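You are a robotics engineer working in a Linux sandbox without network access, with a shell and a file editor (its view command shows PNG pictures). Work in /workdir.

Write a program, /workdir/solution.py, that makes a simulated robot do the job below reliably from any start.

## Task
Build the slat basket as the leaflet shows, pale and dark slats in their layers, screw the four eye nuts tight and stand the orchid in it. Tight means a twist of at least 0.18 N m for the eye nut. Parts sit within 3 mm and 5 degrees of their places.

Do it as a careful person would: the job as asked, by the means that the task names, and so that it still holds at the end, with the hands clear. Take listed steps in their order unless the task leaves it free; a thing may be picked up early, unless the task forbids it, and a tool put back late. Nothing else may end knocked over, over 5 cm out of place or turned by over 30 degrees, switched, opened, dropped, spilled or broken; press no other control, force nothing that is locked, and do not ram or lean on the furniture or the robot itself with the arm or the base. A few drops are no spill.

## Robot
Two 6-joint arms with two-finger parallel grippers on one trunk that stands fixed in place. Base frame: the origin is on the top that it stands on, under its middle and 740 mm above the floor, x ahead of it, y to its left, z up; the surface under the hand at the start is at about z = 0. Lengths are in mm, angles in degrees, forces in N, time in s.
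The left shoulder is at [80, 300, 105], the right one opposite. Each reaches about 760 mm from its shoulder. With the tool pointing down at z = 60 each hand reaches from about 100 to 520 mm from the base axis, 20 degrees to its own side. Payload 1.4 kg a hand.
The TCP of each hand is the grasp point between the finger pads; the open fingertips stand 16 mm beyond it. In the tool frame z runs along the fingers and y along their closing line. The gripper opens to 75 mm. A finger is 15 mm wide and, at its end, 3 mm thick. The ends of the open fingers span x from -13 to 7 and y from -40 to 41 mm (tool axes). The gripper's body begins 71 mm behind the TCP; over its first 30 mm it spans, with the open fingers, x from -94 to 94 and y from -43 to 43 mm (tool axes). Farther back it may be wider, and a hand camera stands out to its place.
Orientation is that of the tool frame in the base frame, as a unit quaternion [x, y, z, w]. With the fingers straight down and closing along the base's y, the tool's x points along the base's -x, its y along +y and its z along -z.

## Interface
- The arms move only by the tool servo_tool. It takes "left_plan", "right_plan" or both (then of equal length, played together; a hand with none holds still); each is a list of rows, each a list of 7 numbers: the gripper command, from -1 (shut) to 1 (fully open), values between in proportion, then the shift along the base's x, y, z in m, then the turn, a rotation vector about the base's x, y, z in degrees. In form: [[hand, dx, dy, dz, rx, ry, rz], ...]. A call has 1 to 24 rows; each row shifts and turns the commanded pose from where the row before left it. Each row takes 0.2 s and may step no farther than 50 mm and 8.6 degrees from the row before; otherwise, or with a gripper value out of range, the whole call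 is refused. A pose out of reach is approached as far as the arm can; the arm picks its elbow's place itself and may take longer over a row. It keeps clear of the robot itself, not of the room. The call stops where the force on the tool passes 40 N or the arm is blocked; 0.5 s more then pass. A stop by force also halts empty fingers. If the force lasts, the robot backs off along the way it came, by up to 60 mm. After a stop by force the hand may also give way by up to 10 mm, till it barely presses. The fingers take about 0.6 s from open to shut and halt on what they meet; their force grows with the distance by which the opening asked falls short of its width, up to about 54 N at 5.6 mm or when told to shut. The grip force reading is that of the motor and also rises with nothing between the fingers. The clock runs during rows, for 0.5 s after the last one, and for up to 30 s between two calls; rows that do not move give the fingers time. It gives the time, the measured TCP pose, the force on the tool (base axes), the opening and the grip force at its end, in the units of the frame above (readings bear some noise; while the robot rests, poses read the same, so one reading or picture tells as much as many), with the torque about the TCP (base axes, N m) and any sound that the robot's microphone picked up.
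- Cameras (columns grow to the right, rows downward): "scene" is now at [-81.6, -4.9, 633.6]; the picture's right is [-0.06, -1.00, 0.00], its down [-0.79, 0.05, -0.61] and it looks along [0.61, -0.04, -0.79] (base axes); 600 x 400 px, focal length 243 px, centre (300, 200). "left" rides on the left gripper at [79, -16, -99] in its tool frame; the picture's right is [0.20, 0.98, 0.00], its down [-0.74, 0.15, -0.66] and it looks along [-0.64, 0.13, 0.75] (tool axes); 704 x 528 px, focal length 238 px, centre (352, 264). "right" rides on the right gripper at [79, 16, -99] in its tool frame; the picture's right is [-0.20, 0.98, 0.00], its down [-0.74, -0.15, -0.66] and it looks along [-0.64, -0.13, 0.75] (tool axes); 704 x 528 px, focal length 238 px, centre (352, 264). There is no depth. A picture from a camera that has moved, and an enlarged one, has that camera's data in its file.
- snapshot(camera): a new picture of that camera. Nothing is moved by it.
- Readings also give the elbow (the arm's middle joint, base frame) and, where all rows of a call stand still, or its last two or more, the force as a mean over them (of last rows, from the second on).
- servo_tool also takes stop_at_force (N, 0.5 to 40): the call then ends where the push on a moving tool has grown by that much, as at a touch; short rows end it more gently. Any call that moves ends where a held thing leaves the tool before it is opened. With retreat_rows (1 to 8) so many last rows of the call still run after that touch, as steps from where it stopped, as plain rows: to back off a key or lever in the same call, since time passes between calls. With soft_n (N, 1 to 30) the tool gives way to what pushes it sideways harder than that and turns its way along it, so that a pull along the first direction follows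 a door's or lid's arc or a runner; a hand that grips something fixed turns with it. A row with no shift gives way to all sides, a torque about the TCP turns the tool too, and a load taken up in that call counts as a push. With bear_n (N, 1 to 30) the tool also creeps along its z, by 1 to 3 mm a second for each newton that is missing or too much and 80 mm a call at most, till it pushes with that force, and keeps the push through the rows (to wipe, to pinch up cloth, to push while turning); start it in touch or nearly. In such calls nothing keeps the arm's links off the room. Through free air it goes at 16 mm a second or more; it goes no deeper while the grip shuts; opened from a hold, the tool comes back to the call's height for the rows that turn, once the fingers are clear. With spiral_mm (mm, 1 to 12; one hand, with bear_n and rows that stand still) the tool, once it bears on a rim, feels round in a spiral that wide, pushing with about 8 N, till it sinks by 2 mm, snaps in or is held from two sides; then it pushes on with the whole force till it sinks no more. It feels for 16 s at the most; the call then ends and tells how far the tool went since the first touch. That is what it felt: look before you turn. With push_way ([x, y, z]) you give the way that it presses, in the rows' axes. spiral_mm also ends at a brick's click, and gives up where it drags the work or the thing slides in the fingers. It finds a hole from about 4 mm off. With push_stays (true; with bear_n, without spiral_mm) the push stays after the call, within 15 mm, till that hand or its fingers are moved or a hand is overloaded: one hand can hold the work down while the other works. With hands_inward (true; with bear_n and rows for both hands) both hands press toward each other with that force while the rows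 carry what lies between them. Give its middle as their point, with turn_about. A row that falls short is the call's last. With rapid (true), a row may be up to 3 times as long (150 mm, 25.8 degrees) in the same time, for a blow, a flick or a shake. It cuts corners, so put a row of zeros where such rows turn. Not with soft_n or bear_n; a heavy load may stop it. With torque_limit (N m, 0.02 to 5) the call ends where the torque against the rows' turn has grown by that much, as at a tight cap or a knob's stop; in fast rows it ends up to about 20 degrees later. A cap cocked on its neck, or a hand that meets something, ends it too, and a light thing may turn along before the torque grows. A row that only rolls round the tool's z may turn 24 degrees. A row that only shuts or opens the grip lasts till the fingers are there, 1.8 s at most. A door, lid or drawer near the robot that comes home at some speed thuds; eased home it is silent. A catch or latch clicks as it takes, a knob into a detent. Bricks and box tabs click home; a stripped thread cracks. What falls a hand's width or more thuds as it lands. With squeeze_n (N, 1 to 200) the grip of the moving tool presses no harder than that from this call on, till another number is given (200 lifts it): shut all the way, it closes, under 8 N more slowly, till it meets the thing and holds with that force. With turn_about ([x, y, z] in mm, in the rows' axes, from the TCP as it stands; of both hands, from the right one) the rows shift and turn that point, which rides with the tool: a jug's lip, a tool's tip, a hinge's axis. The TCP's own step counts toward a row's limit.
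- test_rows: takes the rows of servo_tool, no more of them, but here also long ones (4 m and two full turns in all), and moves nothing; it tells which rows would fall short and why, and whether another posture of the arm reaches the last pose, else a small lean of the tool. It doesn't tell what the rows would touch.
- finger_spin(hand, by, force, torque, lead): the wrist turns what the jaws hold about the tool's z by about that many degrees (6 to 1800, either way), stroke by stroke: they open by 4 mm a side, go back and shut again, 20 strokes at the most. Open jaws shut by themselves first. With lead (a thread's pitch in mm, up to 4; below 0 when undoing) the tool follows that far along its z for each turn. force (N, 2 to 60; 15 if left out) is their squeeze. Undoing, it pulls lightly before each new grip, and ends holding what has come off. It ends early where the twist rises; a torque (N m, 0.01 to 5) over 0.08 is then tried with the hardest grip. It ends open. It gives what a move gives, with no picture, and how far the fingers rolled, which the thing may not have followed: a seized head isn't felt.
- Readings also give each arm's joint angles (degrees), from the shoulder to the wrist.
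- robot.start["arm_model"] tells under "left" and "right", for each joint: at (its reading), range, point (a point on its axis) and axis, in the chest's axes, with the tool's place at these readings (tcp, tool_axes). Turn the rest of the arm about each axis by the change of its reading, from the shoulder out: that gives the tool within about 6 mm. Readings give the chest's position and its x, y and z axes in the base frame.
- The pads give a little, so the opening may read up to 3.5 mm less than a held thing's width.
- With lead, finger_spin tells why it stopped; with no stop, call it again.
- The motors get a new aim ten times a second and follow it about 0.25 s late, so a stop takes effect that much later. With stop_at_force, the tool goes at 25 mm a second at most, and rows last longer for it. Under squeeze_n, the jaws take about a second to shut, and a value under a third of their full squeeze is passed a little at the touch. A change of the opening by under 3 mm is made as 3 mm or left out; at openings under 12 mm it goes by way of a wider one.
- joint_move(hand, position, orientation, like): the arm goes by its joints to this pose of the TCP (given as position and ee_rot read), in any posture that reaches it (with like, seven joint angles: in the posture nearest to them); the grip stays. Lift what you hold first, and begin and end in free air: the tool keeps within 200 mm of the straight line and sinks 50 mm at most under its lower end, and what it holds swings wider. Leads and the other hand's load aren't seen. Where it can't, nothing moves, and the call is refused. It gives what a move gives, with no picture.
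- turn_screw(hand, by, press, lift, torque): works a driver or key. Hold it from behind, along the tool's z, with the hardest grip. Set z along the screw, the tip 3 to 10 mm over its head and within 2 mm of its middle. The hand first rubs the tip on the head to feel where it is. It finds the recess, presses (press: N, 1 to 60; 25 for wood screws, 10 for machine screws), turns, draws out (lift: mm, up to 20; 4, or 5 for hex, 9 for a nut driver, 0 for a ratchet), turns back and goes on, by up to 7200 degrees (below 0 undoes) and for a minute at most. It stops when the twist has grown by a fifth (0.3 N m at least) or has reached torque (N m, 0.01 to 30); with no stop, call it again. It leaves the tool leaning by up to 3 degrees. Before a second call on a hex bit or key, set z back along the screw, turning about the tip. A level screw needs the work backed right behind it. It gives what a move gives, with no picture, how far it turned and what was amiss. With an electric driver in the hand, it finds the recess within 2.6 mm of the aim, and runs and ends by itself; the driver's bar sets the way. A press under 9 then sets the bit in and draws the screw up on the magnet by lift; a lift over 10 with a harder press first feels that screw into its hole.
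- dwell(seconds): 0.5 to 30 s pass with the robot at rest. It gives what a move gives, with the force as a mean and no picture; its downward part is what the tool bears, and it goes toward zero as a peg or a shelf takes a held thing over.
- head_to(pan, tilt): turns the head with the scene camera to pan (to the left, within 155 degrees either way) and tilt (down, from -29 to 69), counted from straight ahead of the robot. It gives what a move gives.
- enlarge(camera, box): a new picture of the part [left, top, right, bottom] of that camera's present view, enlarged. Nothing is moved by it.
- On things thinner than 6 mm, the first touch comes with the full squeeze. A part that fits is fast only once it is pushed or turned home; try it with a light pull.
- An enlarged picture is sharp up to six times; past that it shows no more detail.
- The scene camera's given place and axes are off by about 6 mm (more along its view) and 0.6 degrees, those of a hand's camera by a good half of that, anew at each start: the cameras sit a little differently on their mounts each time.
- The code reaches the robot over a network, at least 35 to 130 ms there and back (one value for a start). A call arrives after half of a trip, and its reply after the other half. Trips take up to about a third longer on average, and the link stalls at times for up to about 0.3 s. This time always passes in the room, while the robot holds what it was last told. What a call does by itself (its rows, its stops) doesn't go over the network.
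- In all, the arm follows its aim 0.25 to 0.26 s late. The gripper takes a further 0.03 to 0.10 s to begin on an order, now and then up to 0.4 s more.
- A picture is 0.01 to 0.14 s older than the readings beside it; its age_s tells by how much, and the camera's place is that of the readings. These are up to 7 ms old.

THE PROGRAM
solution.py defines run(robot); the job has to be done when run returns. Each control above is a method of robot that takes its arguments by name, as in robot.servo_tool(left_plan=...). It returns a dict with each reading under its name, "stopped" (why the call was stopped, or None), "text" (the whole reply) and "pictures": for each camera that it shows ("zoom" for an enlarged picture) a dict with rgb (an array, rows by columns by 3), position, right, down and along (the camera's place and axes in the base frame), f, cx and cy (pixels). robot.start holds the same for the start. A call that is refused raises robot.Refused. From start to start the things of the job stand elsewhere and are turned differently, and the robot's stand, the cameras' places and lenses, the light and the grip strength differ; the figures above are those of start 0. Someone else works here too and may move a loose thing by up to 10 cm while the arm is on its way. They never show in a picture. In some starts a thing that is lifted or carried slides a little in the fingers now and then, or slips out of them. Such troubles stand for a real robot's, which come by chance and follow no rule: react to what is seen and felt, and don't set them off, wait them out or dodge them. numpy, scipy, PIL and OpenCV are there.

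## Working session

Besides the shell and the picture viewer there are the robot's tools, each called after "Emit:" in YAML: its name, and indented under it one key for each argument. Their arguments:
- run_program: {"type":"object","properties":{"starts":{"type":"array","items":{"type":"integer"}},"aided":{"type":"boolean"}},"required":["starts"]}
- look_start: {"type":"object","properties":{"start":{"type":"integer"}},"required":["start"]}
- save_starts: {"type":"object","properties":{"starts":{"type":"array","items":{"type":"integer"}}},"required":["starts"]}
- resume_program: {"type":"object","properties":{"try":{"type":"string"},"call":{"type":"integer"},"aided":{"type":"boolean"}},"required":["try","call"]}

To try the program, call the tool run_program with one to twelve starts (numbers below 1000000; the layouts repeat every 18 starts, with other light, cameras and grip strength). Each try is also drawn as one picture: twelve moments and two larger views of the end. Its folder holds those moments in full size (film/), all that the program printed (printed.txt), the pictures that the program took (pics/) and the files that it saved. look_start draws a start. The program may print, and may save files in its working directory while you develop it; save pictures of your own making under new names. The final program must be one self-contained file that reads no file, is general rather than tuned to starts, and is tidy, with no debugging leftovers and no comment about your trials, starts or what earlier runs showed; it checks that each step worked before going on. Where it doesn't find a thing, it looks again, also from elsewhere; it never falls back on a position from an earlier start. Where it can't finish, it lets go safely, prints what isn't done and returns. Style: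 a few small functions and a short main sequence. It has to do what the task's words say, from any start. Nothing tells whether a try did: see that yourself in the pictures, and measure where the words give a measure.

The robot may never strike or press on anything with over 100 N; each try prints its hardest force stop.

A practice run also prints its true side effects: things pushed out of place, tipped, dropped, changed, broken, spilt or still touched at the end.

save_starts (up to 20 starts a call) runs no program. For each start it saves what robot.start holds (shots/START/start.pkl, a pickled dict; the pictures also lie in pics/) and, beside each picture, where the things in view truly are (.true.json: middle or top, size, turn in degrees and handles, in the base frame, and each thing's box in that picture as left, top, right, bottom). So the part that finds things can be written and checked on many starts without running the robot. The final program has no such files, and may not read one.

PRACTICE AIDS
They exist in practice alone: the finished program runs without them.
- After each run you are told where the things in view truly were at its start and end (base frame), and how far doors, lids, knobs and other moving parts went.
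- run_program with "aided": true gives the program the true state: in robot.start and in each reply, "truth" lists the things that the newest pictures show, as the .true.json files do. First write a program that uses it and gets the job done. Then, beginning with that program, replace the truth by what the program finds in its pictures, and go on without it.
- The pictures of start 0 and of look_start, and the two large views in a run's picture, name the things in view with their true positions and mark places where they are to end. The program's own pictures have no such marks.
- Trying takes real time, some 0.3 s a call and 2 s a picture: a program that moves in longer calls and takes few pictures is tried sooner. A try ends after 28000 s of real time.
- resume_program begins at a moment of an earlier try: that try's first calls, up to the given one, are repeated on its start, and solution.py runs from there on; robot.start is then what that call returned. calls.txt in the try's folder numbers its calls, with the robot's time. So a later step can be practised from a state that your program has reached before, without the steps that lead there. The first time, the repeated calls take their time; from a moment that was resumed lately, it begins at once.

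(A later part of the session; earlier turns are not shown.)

```bash
cd /workdir/dev; cat src/40_arm.py
```

```text
# ---------------------------------------------------------------- an arm

APEX = np.array([6.0, 1.5, TIP])  # the fingertip's corner that the hand's camera sees foremost
JOINTS, STAND, CAMERA = slice(0, 18), slice(18, 24), slice(24, 30)
USUAL_ERRORS = np.r_[np.zeros(6), 0, 0.08, 0.08, 0.55, 1.5, 0, 0, 0, 0, 0.15, 0, 0, np.zeros(12)]
ERROR_RANGES = np.r_[0.7, 1.2, 1.2, 4, 3, 4,  # the joints' offsets
                     0.01, 0.06, 0.1, 0.3, 0.6, 0.01,  # their sag for each N m
                     0.01, 0.1, 0.01, 0.2, 0.1, 0.05,  # their play toward the load
                     20, 6, 4, DEG, DEG, 1e-4,  # the foot's shift and lean
                     2.5, 2.5, 5, 0.35 * DEG, 0.35 * DEG, 0.35 * DEG]  # the camera's place on the hand
JOINT_PLAY = np.array([0.15, 0.06, 0.06, 0.08, 0.1, 0.1]) * DEG
RUN_UP = np.array([1.2, 0, 0, 0, 1.5, 1.5]) * DEG
BLOCKED = 8.0  # a greater lag than this is not friction's
PARKED = np.array([0, -15, 94, 81, 90, 0]) * DEG


class Arm:
    """One arm. Its motors' readings are off by errors that are learnt from pictures.

    Methods take and give true poses. As the motors read poses, sent is their command, and aim is where
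    it is expected to take them against friction."""

    def __init__(self, robot, hand):
        self.robot, self.hand, self.reply = robot, hand, robot.start
        self.picture = robot.start["pictures"][hand]
        self.tint, self.mount = table_hue(self.picture["rgb"]), inv(self.read()) @ given_pose(self.picture)
        self.expected, self.certainty = USUAL_ERRORS.copy(), np.diag(ERROR_RANGES ** -2.0)
        self.aim = self.sent = self.read()
        self.opening, self.mask_margin, self.parked = OPEN, 7.0, PARKED
        self.held, self.held_width = None, 0.0  # the kind of the thing in the hand with its pose there, and its width
        self.set_errors(USUAL_ERRORS)

    def set_errors(self, errors):
        self.errors, self.foot = errors, FOOT[self.hand] + errors[STAND][:3]
        self.stand = shift(*FOOT[self.hand]) @ nudge(errors[STAND]) @ shift(*-FOOT[self.hand])
        self.camera = self.mount @ nudge(errors[CAMERA])

    def value(self, name):
        return np.array(self.reply[f"{self.hand}_{name}"], float)

    def read(self):
        return pose(Rot.from_quat(self.value("ee_rot")).as_matrix(), self.value("position"))

    def error_terms(self, q):
        load = weight_torques(self.hand, q + DEG * self.errors[:6])
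        return DEG * np.c_[np.eye(6), np.diag(load), np.diag(np.tanh(load / 0.05))]

    def true_joints(self, q):
        return q + self.error_terms(q) @ self.errors[JOINTS]

    def motor_joints(self, true):
        q = true - DEG * self.errors[:6]
        for _ in range(2):
            q = q + true - self.true_joints(q)
        return q

    def chain(self, q):
        places, axes, T = chain(self.hand, q)
        return apply(self.stand, places), axes @ self.stand[:3, :3].T, self.stand @ T

    def fk(self, q):
        return self.stand @ fk(self.hand, q)

    def ik(self, T):
        return ik(self.hand, inv(self.stand) @ T)

    def joints(self):
        return self.true_joints(ik(self.hand, self.read()))

    def where(self):
        return self.fk(self.joints())

    def leeway(self, q):
        return min(leeway(q), leeway(q - DEG * self.errors[:6]))

    def camera_gap(self, q):
        return camera_gap(self.hand, q - DEG * self.errors[:6]) if q[2] > 110 * DEG else np.inf

    def lens(self, T, opening):
        """What the hand's camera would see from this tool pose."""
        lens = Lens(self.picture, T @ self.camera)
        for hull in hand_hulls(opening):
            lens.hide(apply(T, hull))
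        return lens

    def zoom_box(self, T, points, margin):
        """The part of the picture that holds these points, with a margin in pixels."""
        h, w = self.picture["rgb"].shape[:2]
        uv = Lens(self.picture, T @ self.camera).spots(points).clip(0, [w, h])
        low, high = uv.min(0) - margin, uv.max(0) + margin
        size = np.array([4, 3]) * int(np.clip(max((high - low) / [4, 3]), w / 24 + 1, w / 4))
        corner = np.clip((low + high - size) / 2, 0, [w, h] - size).astype(int)
        return [*corner.tolist(), *(corner + size).tolist()]

    def shoot(self, box=None):
        if box is None:
            return self.robot.snapshot(camera=self.hand)["pictures"][self.hand]
        return self.robot.enlarge(camera=self.hand, box=box)["pictures"]["zoom"]

    def look(self, points=None, margin=12):
        """A view from the hand's camera, enlarged to these points if any are given, with the hand left out."""
        T = self.where()
        view = View(self.shoot(None if points is None else self.zoom_box(T, points, margin)),
                    T @ self.camera, self.tint)
        for hull in hand_hulls(self.value("width")):
            view.hide(apply(T, hull), self.mask_margin)
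        DEV.view(self, view)  #DBG
        return view

    def rows_to(self, T):
        """The rows that take the aim to a pose, as few as may be."""
        start, grip = self.aim, float(np.clip(2 * self.opening / OPEN - 1, -1, 1))
        count = int(max(apart(start, T) / 48, turned(start, T) / (8.4 * DEG))) + 1
        for goal in (between(start, T, (k + 1) / count) for k in range(count)):
            step = np.round(goal[:3, 3] - self.aim[:3, 3], 1)
            turn = np.round(Rot.from_matrix(goal[:3, :3] @ self.aim[:3, :3].T).as_rotvec(degrees=True), 2)
            self.aim, self.sent = (pose(Rot.from_rotvec(turn * DEG).as_matrix() @ X[:3, :3], X[:3, 3] + step)
                                   for X in (self.aim, self.sent))
            yield [grip, *(step / 1000).tolist(), *turn.tolist()]

    def within_limits(self, q):
        """The aim for these motor angles, held back where its command would pass a joint's limit."""
        ahead = ik(self.hand, self.sent) - ik(self.hand, self.aim)
        return fk(self.hand, np.clip(q + ahead, LOW + 0.7 * DEG, HIGH - 0.7 * DEG) - ahead)

    def play(self, joints, **options):
        """Send the motors through these joint angles, a row each. Gives the reason of a stop, if any."""
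        rows = (row for q in joints for row in self.rows_to(self.within_limits(q)))
        while some := list(itertools.islice(rows, 24)):
            self.reply = self.robot.servo_tool(**{self.hand + "_plan": some}, **options)
            if self.reply["stopped"] or "out of reach" in self.reply["text"]:
                self.aim = self.sent = self.read()
                say("stop", self.hand, self.reply["stopped"] or [l for l in self.reply["text"].split("\n") if "out of reach" in l])  #DBG
                return self.reply["stopped"] or "its way is out of reach"
            if "leant" in self.reply["text"]: say("LEANT", [l for l in self.reply["text"].split("\n") if "leant" in l])  #DBG
        return None

    def make_up(self, share):
        """From now on send the motors farther by this share of what they lag behind."""
        if apart(self.sent, self.read()) > 16:
            raise Mishap(f"the {self.hand} arm is held up")
        self.aim = between(self.aim, self.read(), share)

    def start_afresh(self):
        """In free air: stop making up for any lag, and notice where the robot has cut the command short."""
        if apart(self.sent, self.read()) > 10 or turned(self.sent, self.read()) > 3 * DEG:
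            say("RESYNC", apart(self.sent, self.read()), turned(self.sent, self.read()) / DEG)  #DBG
            self.sent = self.read()
        self.aim = self.sent

    def paced(self, waypoints, steps):
        """Motor joint angles along true waypoints, the tool going so many mm a row (and turning to match)."""
        joints = np.array([ik(self.hand, self.aim)] + [self.motor_joints(q) for q in waypoints])
        poses = [fk(self.hand, q) for q in joints]
        rows = [max(apart(A, B), 300 * turned(A, B), 150 * np.abs(a - b).max()) / step + 1e-6
                for A, B, a, b, step in zip(poses, poses[1:], joints, joints[1:], np.resize(steps, len(waypoints)))]
        clock = np.r_[0, np.cumsum(rows)]
        ticks = np.linspace(0, clock[-1], int(clock[-1]) + 2)[1:]
        return list(np.array([np.interp(ticks, clock, column) for column in joints.T]).T)

    def follow(self, waypoints, steps, **options):
        joints = self.paced(waypoints, steps)
        stop = self.play(joints + joints[-1:], **options)
        if stop:
            raise Mishap(f"the {self.hand} arm was stopped: {stop}")
        if self.has_lost_load():
            raise Mishap(f"the {self.held[0].name} slipped out of the hand")

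    def has_lost_load(self):
        return self.held and self.value("width") < min(self.held_width - 3, 0.6 * self.held_width)

    def line_to(self, T):
        start = self.fk(self.true_joints(ik(self.hand, self.aim)))
        return [self.ik(between(start, T, share)) for share in np.linspace(0, 1, 9)[1:]]

    def straight(self, T, step=10.0, **options):
        self.follow(self.line_to(T), step, **options)

    def set_jaws(self, opening, rows=3):
        self.opening = opening
        self.play([ik(self.hand, self.aim)] * rows)
        return float(self.value("width"))

    def settle(self, T, step):
        """Go straight to T, and send the motors farther where friction leaves the tool behind. Gives the miss."""
        self.straight(T, step)
        for _ in range(2):
            say("  settle", self.where()[:3, 3] - T[:3, 3], self.value("contact_force"))  #DBG
            if 1.8 < apart(self.where(), T) < BLOCKED:
                self.make_up(0.8)
                self.straight(T, 2.0)
        return self.where()[:3, 3] - T[:3, 3]

    def arrive(self, T, within, marks=((0, 0, 0),), tries=4):
        """Come down to T with each joint turning the same way every time, and make up for what friction holds back,
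        till these points of the tool's frame stand over their places."""
        for _ in range(tries):
            self.follow([self.ik(shift(z=10) @ T) + RUN_UP, self.ik(shift(z=3) @ T), self.ik(T)], [8, 4, 2])
            off = np.linalg.norm((apply(self.where(), marks) - apply(T, marks)) * [1, 1, 0.35], axis=1).max()
            say("  arrive", off, (apply(self.where(), marks) - apply(T, marks)).ravel())  #DBG
            self.make_up(np.clip(off / 3, 0.4, 0.9))
            if off < within:
                break


# ---------------------------------------------------------------- calibration

def twists_of(places, axes, B):
    """The motions, in the frame B, of a unit turn about each of these axes, as columns."""
    places, axes = apply(inv(B), places), axes @ B[:3, :3]
    return np.c_[np.cross(places, axes), axes].T


def motions_of(T, B):
    """The motions, in the frame B, of unit shifts along and turns about the axes of T, as columns."""
    turns = twists_of(np.tile(T[:3, 3], (3, 1)), T[:3, :3].T, B)
    return np.c_[np.r_[turns[3:], np.zeros((3, 3))], turns]


def pose_doubt(arm, q, B):
    """The covariance, in the frame B, that the joints' play gives to what the hand's camera sees."""
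    J = twists_of(*arm.chain(q)[:2], B) * JOINT_PLAY
    return J @ J.T + np.linalg.inv(spread(0.25, 0.04))


class Calibration:
    """Finds the arms' errors and the jig's pose that agree best with all sightings of the jig."""

    def __init__(self, arms):
        self.arms, self.sights, self.jig = arms, [], None

    def add(self, arm, fit, rounds=2):
        if self.jig is None:
            self.jig = level(*fit.pose[:2, 3], 0, heading(fit.pose))
        doubt = np.linalg.inv(fit.gained + spread(30, 10)) + pose_doubt(arm, arm.joints(), fit.pose)
        self.sights.append((arm, ik(arm.hand, arm.read()), fit.seen, np.linalg.inv(doubt)))
        for _ in range(rounds):
            self.improve()

    def residual(self, arm, q, seen):
        """How far the jig should lie from where it was seen, and how that changes with the arm's errors."""
        places, axes, T = arm.chain(arm.true_joints(q))
        camera = T @ arm.camera
        J = np.c_[twists_of(places, axes, self.jig) @ arm.error_terms(q),
                  motions_of(shift(*arm.foot), self.jig), motions_of(camera, self.jig)]
        return twist(inv(camera @ seen) @ self.jig), -J

    def improve(self):
        own = {arm: slice(3 + 30 * k, 33 + 30 * k) for k, arm in enumerate(self.arms)}
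        H, g = 1e-9 * np.eye(63), np.zeros(63)
        for arm in self.arms:
            H[own[arm], own[arm]], g[own[arm]] = arm.certainty, arm.certainty @ (arm.expected - arm.errors)
        for arm, q, seen, weight in self.sights:
            J = np.c_[np.eye(6)[:, [0, 1, 5]], np.zeros((6, 60))]
            miss, J[:, own[arm]] = self.residual(arm, q, seen)
            weight = weight / np.sqrt(1 + miss @ weight @ miss / 30)
            H, g = H + J.T @ weight @ J, g - J.T @ weight @ miss
        step = np.linalg.solve(H, g)
        self.jig = self.jig @ level(step[0], step[1], 0, step[2])
        for arm in self.arms:
            arm.set_errors(arm.errors + step[own[arm]])


def fingertips(arm):
    return np.concatenate(both_fingers(APEX[None], arm.value("width")))


def apex_pixel(bright, expected, way):
    """The foremost point of the dark finger that points this way near the expected pixel."""
    uv = np.dstack(np.meshgrid(np.arange(bright.shape[1]), np.arange(bright.shape[0])))
    near, ahead = np.linalg.norm(uv - expected, axis=-1) < 0.13 * bright.shape[1], (uv - expected) @ way
    finger, behind = np.percentile(bright[near & (ahead < 0)], 4), np.median(bright[near])
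    _, labels, stats, _ = cv2.connectedComponentsWithStats((near & (bright < 0.6 * finger + 0.4 * behind)).astype(np.uint8))
    dark = labels == 1 + stats[1:, cv2.CC_STAT_AREA].argmax()
    tip = uv[dark & (ahead > ahead[dark].max() - 2.5)].mean(0)
    return tip + way * (ahead[dark].max() - (tip - expected) @ way + 0.5)


def learn_fingertips(arm, pictures):
    """Correct the camera's place on the hand by the fingertips, the one thing that is dark in all these pictures."""
    bright = cv2.GaussianBlur(np.sort([p["rgb"].max(-1) for p in pictures], axis=0)[-2].astype(np.float32), (0, 0), 1)
    tips = fingertips(arm)

    def spots(error, points=tips):
        return Lens(pictures[0], arm.mount @ nudge(error)).spots(points)

    error = arm.errors[CAMERA]
    ways = unit(spots(error) - spots(error, tips * [0, 1.1, 0]))
    found = np.array([apex_pixel(bright, spot, way) for spot, way in zip(spots(error), ways)])
    DEV.tips(arm, bright, found)  #DBG
    J = np.array([(spots(error + 1e-4 * e) - spots(error)).ravel() / 1e-4 for e in np.eye(6)]).T
    miss, noise = (found - spots(error)).ravel() + J @ error, 0.6 * pictures[0]["f"] / 800
    weight = np.linalg.inv(noise ** 2 * np.eye(4) + 0.3 ** 2 * J[:, :3] @ J[:, :3].T)
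    certainty = arm.certainty[CAMERA, CAMERA] + J.T @ weight @ J
    estimate = np.linalg.solve(certainty, J.T @ weight @ miss)
    if (miss - J @ estimate) @ weight @ miss < 40:
        arm.expected[CAMERA], arm.certainty[CAMERA, CAMERA], arm.mask_margin = estimate, certainty, 1.5
    say("tips", arm.hand, error[:3], estimate[:3], (miss - J @ estimate) @ weight @ miss)  #DBG
```

```bash
cd /workdir/dev; cat src/50_site.py src/60_survey.py
```

```text
# ---------------------------------------------------------------- the bench and what is on it

CELL, MAP_CORNER, MAP_SIZE = 4.0, np.array([-160.0, -1000.0]), (270, 500)
MAP = np.dstack([*np.meshgrid(*(c + CELL * np.arange(n) for c, n in zip(MAP_CORNER, MAP_SIZE)), indexing="ij"),
                 np.zeros(MAP_SIZE)])
WALL_WAYS = circle(1, 0, 120)[np.r_[-37:-22, -7:8], :2]  # the walls stand behind the bench and to its right
LEAFLET_LEAN, GUARD = 0.4, 35.0  # the robot keeps its arms this much farther apart than they are wide
TRUNK = [(shift(z=30), np.array([0, 0, 30.0]), 55.0), (pose(ry(-13.8 * DEG), (-65, 0, 335)), np.array([0, 0, 273.0]), 55.0)]


def solid(T, box, radius=0.0):
    """An obstacle: a box in the frame T, with its corners rounded."""
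    return T @ shift(*box[:3]), np.maximum(np.array(box[3:6]) - radius, 0), radius


def distances(solids, spheres):
    """The distance from each of the solids to the nearest of these balls."""
    frames, halves, radii = (np.array(column) for column in zip(*solids))
    out = np.abs((spheres[:, :3] - frames[:, None, :3, 3]) @ frames[:, :3, :3]) - halves[:, None]
    return (np.linalg.norm(np.maximum(out, 0), axis=-1) + np.minimum(out.max(-1), 0) - spheres[:, 3]).min(1) - radii


def large_parts(mask, least, width):
    """The mask without what is narrower than so many cells, and without its parts under this area (mm^2)."""
    disc = cv2.getStructuringElement(cv2.MORPH_ELLIPSE, (width, width))
    _, labels, stats, _ = cv2.connectedComponentsWithStats(cv2.morphologyEx(mask.astype(np.uint8), cv2.MORPH_OPEN, disc))
    return (labels > 0) & (stats[labels, cv2.CC_STAT_AREA] * CELL ** 2 > least)


def signed_distance(mask):
    outside, inside = (cv2.distanceTransform(m.astype(np.uint8), cv2.DIST_L2, 5) for m in (~mask, mask))
    return CELL * (np.minimum(outside, 250) - inside - 0.5)


class Site:
    """The arms, the jig with what is built in it, the loose things and the fixed obstacles."""

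    def __init__(self, robot):
        self.robot, self.arms = robot, [Arm(robot, hand) for hand in SIDE]
        self.calibration = Calibration(self.arms)
        self.things, self.built, self.move = [], [], None
        self.shunned = []  # the arms and postures with which the present step has gone wrong
        self.seen, self.bare = np.zeros((2, *MAP_SIZE))
        self.bench, self.room = np.zeros(MAP_SIZE, bool), np.full((2, *MAP_SIZE), 999.0, np.float32)
        self.feet = np.any([(np.abs(MAP - foot)[..., :2] < [85, 130]).all(-1) for foot in FOOT.values()], 0)
        self.walls = np.full(len(WALL_WAYS), 9999.0)
        self.dice = np.random.default_rng(0)

    @property
    def jig(self):
        return self.calibration.jig

    @property
    def builder(self):
        """The arm that is nearer to the jig."""
        return min(self.arms, key=lambda arm: np.linalg.norm(arm.foot - self.jig[:3, 3]))

    def other(self, arm):
        return self.arms[arm is self.arms[0]]

    def shun(self, arm, *ways):
        self.shunned += [(arm, arm.ik(way.end)) for way in ways]

    def unused(self, name):
        return STOCK[name] - sum(kind.name == name for kind, _ in self.built)

    def is_sought(self, kind):
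        stands = any(thing.kind is ORCHID and thing.score >= WELL_SEEN for thing in self.things)
        return self.unused(kind.name) and not (kind is FALLEN_ORCHID and stands)

    def sightings(self, view, kinds, centre, radius):
        """The loose things in a view. The jig's wood is hidden only after the nuts, which show well against it."""
        found = []
        for metal, solids in ((True, self.jig_metal()), (False, self.jig_solids())):
            for T, half, rounding in solids:
                view.hide(apply(T, corners(np.r_[0, 0, 0, half + rounding])), 2)
            for kind in kinds:
                if (kind.tone == GREY) == metal and self.is_sought(kind):
                    found += sightings(view, kind, centre, radius)
        return [thing for thing in found if np.abs(inv(self.jig) @ thing.pose)[:2, 3].max() > JIG_BOXES[0, 3] - 5]

    def list_things(self, found):
        """Keep of each sort as many as there should be, the best seen."""
        found = merged([t for t in found if (self.walls - WALL_WAYS @ t.pose[:2, 3]).min() > 0])
        self.things = [t for name in STOCK for t in [t for t in found if t.kind.name == name][:self.unused(name)]]

    def jig_boxes(self):
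        """The jig, the basket's base and the slats laid so far, in the jig's frame."""
        laid = [np.r_[T[:3, 3], np.abs(T[:3, :3]) @ SLAT[3:], kind.tone] for kind, T in self.built if kind.tone in SLATS]
        return np.vstack([JIG_BOXES, *laid])

    def jig_edges(self, view, X):
        return outline(view, X, self.jig_boxes(), THREADS)

    def basket_edges(self, view, X):
        return outline(view, X, self.jig_boxes(), THREADS, first=BASE_BOXES_FROM)

    def jig_metal(self):
        rods = [solid(self.jig, [x, y, z / 2, 3, 3, z / 2], 3) for x, y, z in RODS]
        return rods + [solid(self.jig @ T, box, 3) for kind, T in self.built if kind is UPRIGHT_NUT for box in NUT_PARTS]

    def jig_solids(self):
        orchid = [solid(self.jig @ T, kind.box) for kind, T in self.built if kind is ORCHID]
        return [solid(self.jig, box) for box in self.jig_boxes()] + self.jig_metal() + orchid

    def arm_balls(self, arm, q=None):
        places, _, T = arm.chain(arm.joints() if q is None else q)
        hand = balls(apply(T, [[-35, 0, -90], [-20, 0, -25], [60, 0, -100], [-44, 0, -150]]), 68)
        return np.r_[link_balls(places), hand, balls([arm.foot - [0, 0, 55]], 75)]

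    def obstacles(self, arm, but=None, parked=False):
        """All that an arm has to keep clear of, with the other arm as it stands or as it will be parked."""
        other, out = self.other(arm), [*TRUNK, solid(shift(*arm.foot), [-20, 0, -95, 0, 0, 0], 55)]
        out += [(shift(*b[:3]), np.zeros(3), b[3] + GUARD) for b in self.arm_balls(other, other.parked if parked else None)]
        out += [solid(t.pose, t.kind.box, 30 * (t.kind.name == ORCHID.name)) for t in self.things if t is not but]
        return out + (self.jig_solids() if self.jig is not None else [])

    def on_bench(self, P):
        return pixels(np.uint8(self.bench), (P[:, :2] - MAP_CORNER)[None, :, ::-1] / CELL).all()

    def room_at(self, P):
        """The distance from points to the walls, to the leaflet, which leans back, and to plants, which spread upward."""
        leaflet, plants = (pixels(room, (P[:, :2] - P[:, 2:] * [lean, 0] - MAP_CORNER)[None, :, ::-1] / CELL)[0]
                           for room, lean in zip(self.room, (LEAFLET_LEAN, 0)))
        leaves = np.interp(P[:, 2], (70, 200, 330, 430), (0, 100, 100, 0))
        return np.min([(self.walls - P[:, :2] @ WALL_WAYS.T).min(1), leaflet, plants - leaves], 0)

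    def gaps(self, arm, q, opening, solids, load=None):
        """How far the arm at these joint angles, with a load (kind, pose in hand), is from the room, itself and each solid."""
        places, _, T = arm.chain(q)
        hand, links = hand_balls(arm.hand, opening), link_balls(places)[3:]
        own = np.r_[np.c_[apply(T, hand[:, :3]), hand[:, 3]], links]
        over_table = 3 + 4 * (own[:, 2] - own[:, 3]).min()
        if load:
            own = np.r_[own, balls(apply(T @ load[1], load[0].skin), 0)]
        middle, to_solids = apply(T, [-20, 0, -50]), distances(solids, links)
        near = [k for k, s in enumerate(solids) if np.linalg.norm(s[0][:3, 3] - middle) < 190 + np.linalg.norm(s[1]) + s[2]]
        if near:
            to_solids[near] = distances([solids[k] for k in near], own)
        return np.r_[over_table, (self.room_at(own[:, :3]) - own[:, 3]).min(), arm.camera_gap(q), to_solids]

    def clearance(self, arm, q, opening, solids):
        return self.gaps(arm, q, opening, solids).min()

    def hide_robot(self, view, arm):
        for ball in self.arm_balls(self.other(arm)):
            if apply(inv(view.pose), ball[:3])[2] > 70:
                view.hide(corners(np.r_[ball[:3], np.full(3, 0.8 * ball[3])]))
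        for each in self.arms:
            view.hide(corners(np.r_[each.foot[:2], 0, 55, 118, 4]))

    def chart(self, lens, bare):
        """Note where a picture shows the bench bare, and with that how far off the walls are at the least."""
        uv = lens.spots(MAP)
        shown = lens.shows(uv) & (np.linalg.norm(MAP - lens.pose[:3, 3], axis=-1) < 2.8 * lens.pose[2, 3])
        self.seen += shown
        self.bare += shown & (pixels(bare, uv) > 0)
        self.bench = large_parts(self.bare > 0.3 * self.seen, 9000, 5)
        self.walls = (MAP[self.bench | self.feet][:, :2] @ WALL_WAYS.T).max(0)

    def chart_tall_things(self):
        """What hides the bench from nearly all sides is tall, and the largest such thing is the leaflet."""
        hull = cv2.convexHull(np.argwhere(self.bench)[:, ::-1].astype(np.int32))
        self.bench = (cv2.fillConvexPoly(np.zeros(MAP_SIZE, np.uint8), hull, 1) > 0) & ~self.feet
        tall = large_parts(self.bench & (MAP[..., 0] > 150) & (self.bare < 0.3 * self.seen), 900, 7)
        leaflet = large_parts(tall, 30000, 1)
        self.room = np.array([signed_distance(leaflet), signed_distance(tall & ~leaflet)])


# ---------------------------------------------------------------- getting about

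def posture(arm, azimuth, lift, tilt):
    """Joint angles that hold the hand as high as it goes with this lean of the upper arm and tilt of the tool."""
    return DEG * np.array([-SIDE[arm.hand] * azimuth, lift, 99 - tilt - lift, 81, 90, 0])


def azimuth_of(arm, point):
    return np.arctan2(*(point - arm.foot)[1::-1]) / DEG


def check_route(site, arm, stations, solids, ends):
    """Close waypoints along the stations and their clearances, or None where the way gets too tight."""
    legs = [np.linspace(a, b, int(np.abs((b - a) * [450, 450, 450, 280, 220, 130]).max() / 14) + 2)[1:]
            for a, b in zip(stations, stations[1:])]
    waypoints = np.concatenate(legs)
    least = np.zeros(len(waypoints))
    for k in site.dice.permutation(len(waypoints)):
        gaps, T = site.gaps(arm, waypoints[k], arm.value("width"), solids, arm.held), arm.fk(waypoints[k])
        needed = np.min([granted - 1.5 + 0.12 * apart(T, end) for granted, end in ends], 0)
        if (gaps < np.minimum(needed, 22)).any():
            return None
        least[k] = gaps.min()
    return waypoints, least


def detours(site, arm, start, goal):
    """Lists of stations from start to goal, roughly the shortest first."""
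    def raised(q, share, tilt=22):
        return q + share * np.r_[0, (posture(arm, 0, -10, tilt) - q)[1:4], 0, 0]

    yield [start, goal]
    for a, b in sorted(grid(*2 * [(0, 0.15, 0.3, 0.6, 1)]).tolist(), key=sum)[1:]:
        yield [start, raised(start, a), raised(goal, b), goal]
    for tilt in np.linspace(22, 50, 150):
        a, b = (raised(q, site.dice.uniform(0, 0.4)) + site.dice.normal(0, 7 * DEG, 6) for q in (start, goal))
        if min(arm.leeway(a), arm.leeway(b)) > 1:
            yield [start, a, raised(a, 0.8, tilt), raised(b, 0.8, tilt), b, goal]


def travel(site, arm, goal):
    """Take the arm to these joint angles, clear of everything and the slower the nearer things are.

    Near the way's ends it may be as close to things as it is there."""
    arm.start_afresh()
    start, solids, ends = arm.joints(), site.obstacles(arm), []
    for q in (start, goal):
        gaps = site.gaps(arm, q, arm.value("width"), solids, arm.held)
        ends.append((np.minimum(gaps, max(gaps.min(), 5)), arm.fk(q)))
    for stations in detours(site, arm, start, goal):
        route = check_route(site, arm, stations, solids, ends)
        if route:
            gaps = np.pad(route[1], 3, "edge")
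            return arm.follow(route[0], np.clip([0.6 * gaps[k:k + 7].min() for k in range(len(route[0]))], 6, 36))
    raise Mishap(f"no clear way was found for the {arm.hand} arm")


def park(site, arm):
    if np.abs(arm.joints() - arm.parked).max() > 4 * DEG:
        travel(site, arm, arm.parked)


def choose_parking(site, arm):
    """Park the arm as far outward as there is room."""
    for azimuth in range(10, 51, 10):
        q = np.r_[-azimuth * DEG, PARKED[1:]]
        if site.clearance(arm, q, OPEN, TRUNK) < 40:
            break
        arm.parked = q


# ---------------------------------------------------------------- looking round

JIG_HULL = np.r_[corners(JIG_BOXES[0]), RODS]


def raise_hands(site):
    """Leave the start pose upward and back, before anything is known of the bench."""
    for arm in site.arms:
        azimuth = azimuth_of(arm, arm.chain(arm.joints())[0][4])
        arm.straight(shift(z=20) @ arm.where())
        for goal in (posture(arm, azimuth, 10, 22), posture(arm, azimuth, -15, 20), PARKED):
            arm.follow(np.linspace(arm.joints(), goal, 8)[1:], 25)


def board_guesses(view):
    """Poses of the jig from the large wooden patches of a view, allowing for a camera that is some degrees off."""
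    uv = view.spots(MAP)
    shown = view.shows(uv) & (np.linalg.norm(MAP - view.pose[:3, 3], axis=-1) < 2.8 * view.pose[2, 3])
    wood = cv2.blur((shown * (view.tone(PALE, uv) + view.tone(DARK, uv))).astype(np.float32), (5, 5)) > 0.6
    patches = cv2.morphologyEx(wood.astype(np.uint8), cv2.MORPH_OPEN, cv2.getStructuringElement(cv2.MORPH_ELLIPSE, (19, 19)))
    for contour in cv2.findContours(patches, cv2.RETR_EXTERNAL, cv2.CHAIN_APPROX_SIMPLE)[0]:
        middle, size, angle = cv2.minAreaRect(MAP[contour[:, 0, 1], contour[:, 0, 0], :2].astype(np.float32))
        if 140 < min(size) and max(size) < 360:
            for quarter, turn, far in grid((0, 90), (-6, 0, 6), (0.9, 1, 1.1)):
                X = inv(view.pose) @ level(*middle, 0, ((angle + quarter + 90) % 180 - 90 + turn) * DEG)
                yield view.pose @ pose(X[:3, :3], far * X[:3, 3])


def find_jig(site, arm):
    """Look round till the jig shows, and take the arm's first bearing from it."""
    for azimuth, lift, tilt in ((25, -5, 22), (50, 5, 26), (5, -5, 22), (35, 12, 32), (65, 5, 26), (25, -15, 14)):
        travel(site, arm, posture(arm, -SIDE[arm.hand] * azimuth, lift, tilt))
        view = arm.look()
        site.hide_robot(view, arm)
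        guesses = [slide(view, guess, site.jig_edges, 14) for guess in board_guesses(view)]
        if not guesses:
            continue
        fit = best_fit(view, guesses, site.jig_edges, spread(20, 6), (8, 8, 5, 4, 2))
        say("find_jig", arm.hand, azimuth, fit.share, fit.count, fit.pose[:3, 3])  #DBG
        if fit.share > 0.5:
            if site.jig is not None and np.cos(heading(fit.pose) - heading(site.jig)) < 0:
                fit.pose = fit.pose @ level(0, 0, 0, np.pi)
            view = arm.look(apply(fit.pose, JIG_HULL))
            fit = Fit(view, fit.pose, site.jig_edges, spread(10, 4), (6, 4, 3, 2))
            if fit.share > 0.55:
                return site.calibration.add(arm, fit, rounds=5)
    raise Mishap(f"the {arm.hand} hand's camera did not find the jig")


def calibration_postures(site, arm, count):
    """Postures that differ widely, stay near the shoulder and well above the bench, and show the jig."""
    solids, options = site.obstacles(arm), []
    marks = apply(site.jig, grid(*2 * [(-100, -50, 0, 50, 100)], [10]))
    for _ in range(1500):
        swing, r, z, yaw, tilt, lean = site.dice.uniform([-8, 200, 190, -80, 5, -25], [75, 370, 300, 80, 45, 25])
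        T = level(*arm.foot[:2], 0, -SIDE[arm.hand] * swing * DEG) @ pose(pointing(yaw, tilt, lean), (r, 0, z))
        q = arm.ik(T)
        if len(options) < 90 and arm.leeway(q) > 3 and q[1] > -18 * DEG:
            lens = arm.lens(T, OPEN)
            if lens.shows(lens.spots(marks), 25).mean() > 0.7 and site.clearance(arm, q, OPEN, solids) > 45:
                options.append(q)
    chosen = [arm.joints()]
    for _ in range(count if options else 0):
        chosen.append(max(options, key=lambda q: min(np.linalg.norm((q - c) * [2.5, 2, 2, 2, 1.5, 1]) for c in chosen)))
    return chosen[1:]


def calibrate(site, arm):
    """Learn the arm's errors from views of the jig, and its camera's place from the fingertips."""
    box, tip_pictures, good = arm.zoom_box(pose(), fingertips(arm), 36), [], 0
    for q in calibration_postures(site, arm, 11):
        travel(site, arm, q)
        tip_pictures.append(arm.shoot(box))
        view = arm.look(apply(site.jig, JIG_HULL), 35 if good < 5 else 12)
        guess = slide(view, site.jig, site.jig_edges, 40 if good < 5 else 16)
        fit = Fit(view, guess, site.jig_edges, spread(10, 4), (12, 10, 8, 5, 3, 2))
        say("  cal", arm.hand, round(fit.share, 2), fit.count, twist(inv(site.jig) @ fit.pose) / [1, 1, 1, DEG, DEG, DEG])  #DBG
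        if fit.share > 0.55:
            site.calibration.add(arm, fit, rounds=3)
            good += 1
    if good < 4:
        raise Mishap(f"the {arm.hand} hand's camera saw too little of the jig")
    learn_fingertips(arm, tip_pictures)
    for _ in range(3):
        site.calibration.improve()


def sweep(site, arm, stagger):
    """Views of the bench from near and from high postures, swinging only as far as it is known to be clear."""
    h, w = arm.picture["rgb"].shape[:2]
    far_part = np.array([[0.24 * w, 0.06 * h], [0.76 * w, 0.58 * h]])
    outward = SIDE[arm.hand] * np.array([0, 25, 50, 75, 100, -25, -50, -72]) + stagger
    park(site, site.other(arm))
    for k, azimuth in enumerate(outward):
        for lift, tilt, part in ((-15, 13, None), (8, 30, far_part))[k % 2 * (k < 5):]:
            q = posture(arm, azimuth, lift, tilt)
            if k == 0 or site.clearance(arm, q, OPEN, site.obstacles(arm)) > 20:
                travel(site, arm, q)
                view = arm.look(None if part is None else arm.lens(arm.where(), OPEN).ground(part, 0), 0)
                site.hide_robot(view, arm)
                yield view


def take_stock(site, views):
    """List the loose things that these views show, and chart the bench."""
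    found, charts, kinds = [], [], KINDS if site.things else AS_SUPPLIED
    for view in views:
        found += site.sightings(view, kinds, view.pose[:2, 3], 700)
        site.things = [thing for thing in site.things if not thing.is_gone(view)]
        charts.append((view.lens(), np.uint8(cv2.blur(view.like[..., TABLE], (4, 4)) > 0.8)))
        site.chart(*charts[-1])
        DEV.keep("survey", [view])  #DBG
    site.list_things(found + site.things)
    site.seen[:] = site.bare[:] = 0
    for lens, bare in charts:
        for thing in site.things:
            lens.hide(apply(thing.pose, corners(thing.kind.box)), 8)
        site.chart(lens, bare)
    site.chart_tall_things()


def survey(site, stagger=0):
    """Look over the whole bench with both hands."""
    take_stock(site, (view for arm in site.arms for view in sweep(site, arm, stagger)))
    for arm in site.arms:
        choose_parking(site, arm)
```

```bash
cd /workdir/dev; cat src/70_handling.py
```

```text
# ---------------------------------------------------------------- grips and where to use them

FLAT_SLAT, SLAT_ON_ITS_SIDE = 17.2, 13.5  # widths as the jaws read them


class Grip:
    """A way to hold a thing: the tool's pose in the thing's frame, the jaws' openings and what speaks against it.

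    The tool may come off that pose by a skew; the thing then squares up as the jaws shut.
    askew is the pose, off the one it settles in, in which the thing is let go."""

    def __init__(self, tool, opening, width, cost, skew=pose(), askew=pose()):
        self.tool, self.opening, self.width, self.cost, self.skew, self.askew = tool, opening, width, cost, skew, askew


def pinching(point, yaw, tilt):
    """The tool's pose with the fingertips' lowest edge at this point."""
    R = pointing(yaw, tilt)
    return pose(R, point - R @ [FINGER[0, 2 if tilt > 0 else 1], 0, TIP])


def slat_grips():
    """Across the slat. For more reach the hand comes leaning, or turned so that the slat swings round on the bench."""
    for along, tilt in grid((0, -20, 20, -40, 40, -58, 58, -72, 76), (0, 8, 14, 20, 26, 32, 40)):
        cost = (along / 40) ** 2 + abs(tilt - 20) / 15
        for lean, (height, opening, more) in itertools.product((0, -7, 7, -14, 14), ((-3.5, 36, 0), (-3.5, 28, 0.7), (2.5, 28, 3.5))):
            yield Grip(pinching((along, 0, height), 0, tilt), opening, FLAT_SLAT, cost + more + abs(lean) / 4,
                       pose(rx(lean * DEG), (0, 0, abs(lean) * DEG * opening / 2)))
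        for swing in (-20, 20, -35, 35) * int(tilt >= 20 and abs(along) < 60):
            yield Grip(pinching((along, 0, -3.5), 0, tilt), 36 + abs(swing) / 2, FLAT_SLAT, cost + 1 + abs(swing) / 20,
                       level(along, 0, 0, swing * DEG) @ shift(-along))


def tipping_grips():
    """By the upper half of a slat that lies on its side. It is let go on an edge, rolled so far that it falls flat."""
    for along, tilt, side in grid((0, -20, 20, -40, 40, -58, 58), (0, 8, 14, 20, 26, 32), (1, -1)):
        askew = shift(0, -side * SLAT[4], 3 - SLAT[5]) @ pose(rx(-side * 55 * DEG)) @ shift(0, -side * SLAT[5], SLAT[5])
        yield Grip(pinching((along, 0, 2), 0, tilt), 24, SLAT_ON_ITS_SIDE, (along / 40) ** 2 + tilt / 20, askew=askew)


def toward_foot(kind, point, tilt):
    """The tool's two poses on a lying thing when it is tilted toward the thing's foot. Tilting back stands that up."""
    return [inv(kind.rest) @ shift(*point) @ pinching((0, 0, 0), 90 - 90 * way, way * tilt) for way in (1, -1)]


def flat_nut_grips():
    """Across the ring. The nut is let go nearly upright, on the rim of its foot."""
    for tilt, back, (opening, cost) in itertools.product((45, 40), (45, 40), ((46, 0), (38, 1))):
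        for tool in toward_foot(FLAT_NUT, (1, 0, 1), tilt):
            side, left_over = np.sign(tool[1, 2]), (102 - tilt - back) * DEG
            rim = shift(0, side * COLLAR, NUT_FOOT)
            yield Grip(tool, opening, 27.0, cost + (90 - tilt - back) / 4, askew=rim @ pose(rx(-side * left_over)) @ inv(rim))


def righting_grips(kind, point, opening, width):
    return [Grip(tool, opening, width, abs(tilt - 37) / 8) for tilt in (32, 37, 42) for tool in toward_foot(kind, point, tilt)]


def lying_grips(kind, holds):
    """Grips that leave a lying thing as it lies. A hold is a point for the fingertips, a yaw, a lean, a width and a cost."""
    for (point, yaw, lean, width, cost), half, tilt, (room, more) in itertools.product(
            holds, (0, 180), (10, 18, 25, 32, 40, 46), ((19, 0), (10, 1))):
        frame = level(*point, (yaw + half) * DEG) @ shift(z=6) @ pose(rx(lean * DEG)) @ shift(z=abs(lean) / 10 - 6)
        yield Grip(inv(kind.rest) @ frame @ pinching((tilt / 8 - 5, 0, 0), 0, tilt), width + room, width, cost + more + tilt / 40)


def upright_nut_grips():
    """By the faces of the ring; a quarter turn on, the same grip takes the ring by its edges."""
    for tilt in (20, 24, 28, 32, 35):
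        yield Grip(pinching((-2, 0, -6), 0, tilt), 22, 5.4, abs(tilt - 26) / 8)


def pot_grips(yaws, tilts):
    """With the fingers' ends on the pot's rim. Only a hand that comes in flat can take it across the fan of leaves."""
    for yaw, tilt in grid(yaws, tilts):
        tool = pose(pointing(yaw, tilt), (0, 0, POT_HEIGHT - 3)) @ shift(1, 0, -7)
        yield Grip(tool, 66, 50.5, abs(tilt - 30) / 15 + min((yaw / 28) ** 2, 2))


def cheapest_first(*grips):
    return sorted(itertools.chain(*grips), key=lambda grip: grip.cost)


BY_RING = [((0, 0, 1), yaw, 0, 27.0, abs(yaw) / 30) for yaw in (0, -15, 15, -30, 30)]
BY_COLLAR = [((20, 0, 3), yaw, lean, 18.0, 1 + abs(yaw) / 15 + abs(lean) / 15)
             for yaw in (0, -12, 12) for lean in (0, -10, 10, -20, 20)]
BY_ENDS = [((6, 0, 1), 90 + yaw, 0, 39.5, 2.5 + abs(yaw) / 15) for yaw in (0, -15, 15)]
BY_POT = [((-35, 0, 12 + abs(lean) / 5), 0, lean, 46.5, abs(lean) / 15) for lean in (0, -12, 12, -22, 22)]
GRIPS = {**dict.fromkeys(SLATS.values(), cheapest_first(slat_grips())),
         FLAT_NUT: cheapest_first(flat_nut_grips()),
         EDGEWISE_NUT: cheapest_first(righting_grips(EDGEWISE_NUT, (-2, 0, 6), 28, 5.4)),
         UPRIGHT_NUT: cheapest_first(upright_nut_grips()),
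         ORCHID: cheapest_first(pot_grips(range(-36, 37, 9), (22, 26, 30, 35, 42, 50))),
         FALLEN_ORCHID: cheapest_first(righting_grips(FALLEN_ORCHID, (-66, 0, 13), 68, 50.5))}
RELAY_GRIPS = {**GRIPS,  # for a move from one spot of the bench to another
               FLAT_NUT: cheapest_first(lying_grips(FLAT_NUT, BY_RING + BY_COLLAR + BY_ENDS)),
               EDGEWISE_NUT: cheapest_first(lying_grips(EDGEWISE_NUT, [((-2, 0, 7), 0, 0, 5.4, 0), *BY_COLLAR, *BY_ENDS])),
               ORCHID: cheapest_first(GRIPS[ORCHID], pot_grips(range(-90, 90, 10), [57])),
               FALLEN_ORCHID: cheapest_first(lying_grips(FALLEN_ORCHID, BY_POT))}


def strain(slack, ample, least):
    """A cost that grows as a margin shrinks from ample to the least that will do."""
    return np.inf if slack < least else 3 * max((ample - slack) / (ample - least), 0) ** 2


class Way:
    """How the hand comes to a spot: the thing's turn there, and the tool's poses at the way's top and at its end."""

    def __init__(self, cost=np.inf, turn=None, top=None, end=None):
        self.cost, self.turn, self.top, self.end = cost, turn, top, end


class Spot:
    """Where a thing lies or is to go. The hand comes in from rise above; the thing may be let go drop above it."""

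    def __init__(self, kind, T, thing=None, rise=None, slant=None, drop=0, cost=0.0):
        self.kind, self.pose, self.thing, self.drop, self.cost = kind, T, thing, drop, cost
        self.rise = rise or (40.0 if kind.tone in SLATS else 60.0)
        self.slant = (6.0 if kind.name == ORCHID.name else 0.6) if slant is None else slant
        self.known, self.solids = {}, {}

    def above(self, T):
        """The top of the way in that ends at the tool pose T."""
        return shift(*self.rise * unit(AXES[2] - self.slant * T[:3, 2])) @ T

    def clearance(self, site, arm, T, opening, load=None):
        if arm not in self.solids:
            self.solids[arm] = site.obstacles(arm, self.thing, parked=True)
        return site.gaps(arm, arm.ik(T), opening, self.solids[arm], load).min()

    def ways(self, site, arm, grip):
        swung = (self.kind, inv(grip.tool)) if self.thing and heading(grip.skew) else None
        for turn in (pose(), level(0, 0, 0, np.pi)):
            T = self.pose @ turn @ (grip.skew if self.thing else grip.askew) @ grip.tool
            q, top = arm.ik(T), self.above(T)
            cost = self.cost + strain(min(arm.leeway(q), arm.leeway(arm.ik(top))), 14, 2) + 0.1 * q[5] ** 2
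            for drop in range(0, self.drop + 1, 5) if cost < np.inf else ():
                end = shift(z=drop) @ T
                gap = self.clearance(site, arm, end, grip.opening, swung)
                if gap > 1.5:
                    gap = min(gap, self.clearance(site, arm, between(end, top, 0.5), grip.opening),
                              self.clearance(site, arm, top, OPEN if self.thing else grip.opening) - 3)
                    yield Way(cost + drop / 10 + strain(gap, 8, 1.5), turn, top, end)

    def way(self, site, arm, grip):
        """The best way in with this grip."""
        if (arm, grip) not in self.known:
            ways = list(self.ways(site, arm, grip))
            for way, (other, q) in itertools.product(ways, site.shunned):
                way.cost += (other is arm) * 2 * np.exp(-np.sum((arm.ik(way.end) - q) ** 2) / (25 * DEG) ** 2)
            self.known[arm, grip] = min(ways, key=lambda way: way.cost, default=Way())
        return self.known[arm, grip]


class Move:
    """A thing's passage in one grip from a source to a target, and the hand's ways to these."""

    def __init__(self, site, arm, grip, source, target):
        self.arm, self.grip, self.source, self.target = arm, grip, source, target
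        self.take, self.give = source.way(site, arm, grip), target.way(site, arm, grip)
        self.cost = grip.cost + self.take.cost + self.give.cost


def best_move(site, grips, sources, targets, limit):
    """The cheapest way under this limit to take a thing from one of the sources to one of the targets, if any."""
    best = None
    for grip, arm, source, target in itertools.product(grips, site.arms, sources, targets):
        cost = grip.cost
        if cost >= limit:
            break
        for spot in (source, target) if len(sources) < len(targets) else (target, source):
            near = cost + spot.cost < limit and np.linalg.norm(spot.pose[:2, 3] - arm.foot[:2]) < 720
            cost += spot.way(site, arm, grip).cost if near else np.inf
        if cost < limit:
            best, limit = Move(site, arm, grip, source, target), cost - 0.3
    return best


def free_spots(site, kind, yaws):
    """Clear places on the bench for a thing, those first that the builder reaches best."""
    arm, solids, spots = site.builder, site.obstacles(site.builder, parked=True), []
    for azimuth, radius, yaw in grid(range(-90, 91, 8), range(220, 441, 30), yaws):
        T = level(*arm.foot[:2], 0, azimuth * DEG) @ level(radius, 0, 0, yaw * DEG) @ kind.rest
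        skin = apply(T, kind.skin[::len(kind.skin) // 60 + 1])
        gap = min(distances(solids, balls(skin, 0)).min(), site.room_at(skin).min() - 40)
        if gap > 14 and skin[:, 0].min() > 70 and site.on_bench(skin):
            cost = abs(radius - 320) / 100 + abs(yaw) / 60 + abs(azimuth) / 100 + strain(gap, 35, 14) / 2
            spots.append(Spot(kind, T, cost=cost))
    return sorted(spots, key=lambda spot: spot.cost)


def spot_of(thing, cost=0.0):
    return Spot(thing.kind, thing.pose, thing, cost=cost)


def onward(spot):
    """A free spot as it will be with its thing on it."""
    return spot_of(Thing(spot.kind, spot.pose))


def handy(site, thing, limit, **changes):
    """Whether a thing could be gripped at a cost under the limit if the site were changed like this."""
    site, spot = copy.copy(site), spot_of(thing)
    vars(site).update(changes)
    return any(spot.way(site, arm, grip).cost < limit - grip.cost
               for grip in RELAY_GRIPS[thing.kind] if grip.cost < limit for arm in site.arms)


def move_away(site, thing, suits, limit):
    """A move of a thing to a free spot where it suits."""
    spots = (spot for spot in free_spots(site, thing.kind, range(-180, 180, 30)) if suits(onward(spot).thing))
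    return best_move(site, RELAY_GRIPS[thing.kind], [spot_of(thing)], list(itertools.islice(spots, 200)), limit)


def unblock(site, things):
    """A move that takes away what keeps the hands off one of these things."""
    for thing, other in itertools.product(things, site.things):
        rest = [t for t in site.things if t is not other]
        if other is not thing and apart(other.pose, thing.pose) < 260 and handy(site, thing, 8, things=rest):
            move = move_away(site, other, lambda moved: apart(moved.pose, thing.pose) > 260, 14)
            if move:
                return move
    return None


def relay(site, kind, sources, targets, limit):
    """A move to a spot from where a target can be reached under the limit, or else to a handier spot."""
    best, others = None, []
    for yaw in (0, -30, 30, -60, 60, -100, 100, -140, 140, 180):
        spots = free_spots(site, kind, [yaw])
        for radius in (1, 40, 60, 80, 100):
            move = best_move(site, RELAY_GRIPS[kind], sources, spots, best.cost - 0.3 if best else 14)
            if not move or best_move(site, GRIPS[kind], [onward(move.target)], targets, limit):
                best = move or best
                break
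            others.append(move)
            spots = [spot for spot in spots if apart(spot.pose, move.target.pose) > radius]
    return best or best_move(site, GRIPS[kind], sources, targets, 16) or min(others, key=lambda m: m.cost, default=None)


def ideal_cost(site, kind, targets):
    """The cost of a move to the best target from a spot where the thing lies perfectly."""
    ideal = np.inf
    for grip, arm, target in itertools.product(GRIPS[kind], site.arms, targets[:8]):
        if grip.cost < ideal:
            ideal = min(ideal, grip.cost + target.way(site, arm, grip).cost)
    if ideal == np.inf:
        raise Mishap(f"the {kind.name}'s place is out of reach")
    return ideal


def standing_spots(site, kind, targets):
    """Free spots for an upright thing from where it can well be taken to one of the targets."""
    limit = ideal_cost(site, kind, targets) + 1.5
    spots = (spot for spot in free_spots(site, kind, (-15, 15, -40, 40))
             if best_move(site, GRIPS[kind], [onward(spot)], targets, limit))
    return list(itertools.islice(spots, 40))


def tip_over(site, thing):
    """A move that lays a slat flat which lies on its side."""
    spots = [Spot(spot.kind, spot.pose, slant=6.0) for spot in free_spots(site, thing.kind, (60, 90, 120))]
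    return best_move(site, cheapest_first(tipping_grips()), [spot_of(thing)], spots, 14)


def plan(site, wanted, targets):
    """The next move toward bringing a thing of this kind to a target. One that lies the wrong way is stood up first."""
    things = [thing for thing in site.things if thing.kind.name == wanted.name]
    things.sort(key=lambda t: t.failures - 2 * (t.kind is wanted) + apart(t.pose, shift(*site.builder.foot)) / 1000)
    for thing in things:
        if thing.on_its_side and (move := tip_over(site, thing)):
            return move
    for kind in dict.fromkeys(thing.kind for thing in things):
        goals = targets if kind is wanted else standing_spots(site, wanted, targets)
        sources = [spot_of(t, k / 10 + t.failures) for k, t in enumerate(t for t in things if t.kind is kind)]
        ideal = ideal_cost(site, kind, goals)
        move = best_move(site, GRIPS[kind], sources, goals, ideal + 3) or relay(site, kind, sources, goals, ideal + 2.7)
        if move:
            return move
    move = unblock(site, things)
    if not move:
        raise Mishap(f"no {wanted.name} can be gripped" if things else f"no {wanted.name} was found")
    return move


# ---------------------------------------------------------------- picking up and putting down

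def refresh(site, view, centre):
    """Bring the list of loose things up to date from a close view. Gives the known things that it showed well."""
    found, shown = merged(site.sightings(view, KINDS, centre, 170)), []
    say("  seen", [(DEV.name(t.kind), t.pose[:2, 3].round().tolist(), round(float(t.score), 2)) for t in found])  #DBG
    for old in site.things:
        for new in [t for t in found if t.kind.name == old.kind.name and t.clashes(old)][:1]:
            found.remove(new)
            if new.score > min(old.score, WELL_SEEN) or old.is_gone(view):
                old.kind, old.pose, old.score = new.kind, new.pose, max(new.score, old.score)
                shown.append(old)
    site.list_things(found + [thing for thing in site.things if thing in shown or not thing.is_gone(view)])
    return shown


def confirm(site, move):
    """Look at the thing from just above. Gives the move for what was seen, if it still holds.

    A thing that has shown poorly from several sides is taken to be where it was seen best."""
    arm, thing, site.move = move.arm, move.source.thing, move
    park(site, site.other(arm))
    if arm.opening < OPEN:
        arm.set_jaws(OPEN)
    travel(site, arm, arm.ik(move.take.top))
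    view = arm.look()
    shown = thing in refresh(site, view, thing.pose[:2, 3])
    if thing in site.things and thing.kind is move.source.kind and (shown or thing.failures >= 1):
        thing.pose = thing.kind.closely(view, thing.pose) if shown else thing.pose
        say(" confirm", shown, thing.score, thing.pose[:3, 3] - move.source.pose[:3, 3], thing.pose[2, 3])  #DBG
        move, here = Move(site, arm, move.grip, spot_of(thing), move.target), arm.where()
        if move.cost < np.inf and apart(move.take.top, here) < 25 and turned(move.take.top, here) < 25 * DEG:
            return move
    thing.failures += 0.5
    site.shun(arm, site.move.take)
    return None


def measure_held(arm):
    """Find how the held thing sits in the hand."""
    kind, seat = arm.held
    T = arm.where()
    fit = kind.in_hand(arm.look(apply(T @ seat, corners(kind.box)), 25), T @ seat)
    say(" held", round(fit.share, 2), fit.count, twist(inv(T @ seat) @ fit.pose) / [1, 1, 1, DEG, DEG, DEG])  #DBG
    if fit.share > 0.5:
        arm.held = kind, inv(T) @ fit.pose


def pick_up(site, move):
    """Take the thing and lift it. Tells whether it is in the hand."""
    arm, grip, thing, top, T = move.arm, move.grip, move.source.thing, move.take.top, move.take.end
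    arm.set_jaws(grip.opening)
    arm.arrive(between(top, T, 0.55), 1.5, tries=3)
    off = arm.settle(T, 4.0)
    width = arm.set_jaws(0.0) if np.linalg.norm(off) < 4 else 0.0
    say(" pick", arm.hand, off, width)  #DBG
    if abs(width - grip.width) > 2.2:
        thing.failures, thing.score = thing.failures + 1, POORLY_SEEN
        thing.on_its_side = thing.kind.tone in SLATS and abs(width - SLAT_ON_ITS_SIDE) < 1.5
        site.shun(arm, move.take)
        arm.set_jaws(grip.opening)
        arm.straight(top, 6.0)
        return False
    site.things.remove(thing)
    site.move, arm.held, arm.held_width = move, (thing.kind, shift(*-off @ T[:3, :3] * [1, 0, 1]) @ inv(grip.tool)), width
    arm.follow([arm.ik(shift(z=8) @ T), arm.ik(top)], [3, 7])
    if thing.kind in AS_BUILT and not thing.on_its_side:
        measure_held(arm)
    return True


def carry(site, move):
    """Take the held thing to the top of its way in, and see whether it has slid in the fingers."""
    travel(site, move.arm, move.arm.ik(move.give.top))
    measure_held(move.arm)


def let_go(arm, opening, away):
    arm.held = None
    arm.set_jaws(opening)
    arm.straight(away, 7.0)


def put_down(site, move, spot, way):
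    """Set the held thing down on a spot of the bench."""
    arm = move.arm
    T = way.end @ inv(move.grip.tool) @ inv(arm.held[1])
    travel(site, arm, arm.ik(way.top))
    arm.arrive(between(way.top, T, 0.6), 1.5, tries=2)
    if np.linalg.norm(arm.settle(T, 3.0)) > BLOCKED and spot is not move.source:
        raise Mishap(f"something lies where the {spot.kind.name} was to be put")
    site.things.append(Thing(spot.kind, spot.pose, WELL_SEEN))
    let_go(arm, move.grip.opening, way.top)


def shift_aside(site, move):
    """Carry out a move to a spot of the bench, if the thing is where it was and can be gripped."""
    move = confirm(site, move)
    if move and pick_up(site, move):
        put_down(site, move, move.target, move.give)


def fetch(site, kind, targets):
    """Get a thing of this kind into a hand, in a grip that suits one of the targets; gives that move."""
    for _ in range(14):
        move = plan(site, kind, targets)
        say("move", DEV.name(move.source.kind), move.arm.hand, move.cost, move.source.pose[:2, 3], move.target.pose[:3, 3], twist(move.grip.tool)[[0, 2]], np.arccos(-move.take.end[2, 2]) / DEG, move.grip.width, move.target in targets)  #DBG
        if move.target not in targets:
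            shift_aside(site, move)
        elif (move := confirm(site, move)) and pick_up(site, move):
            return move
    raise Mishap(f"no {kind.name} could be fetched")
```

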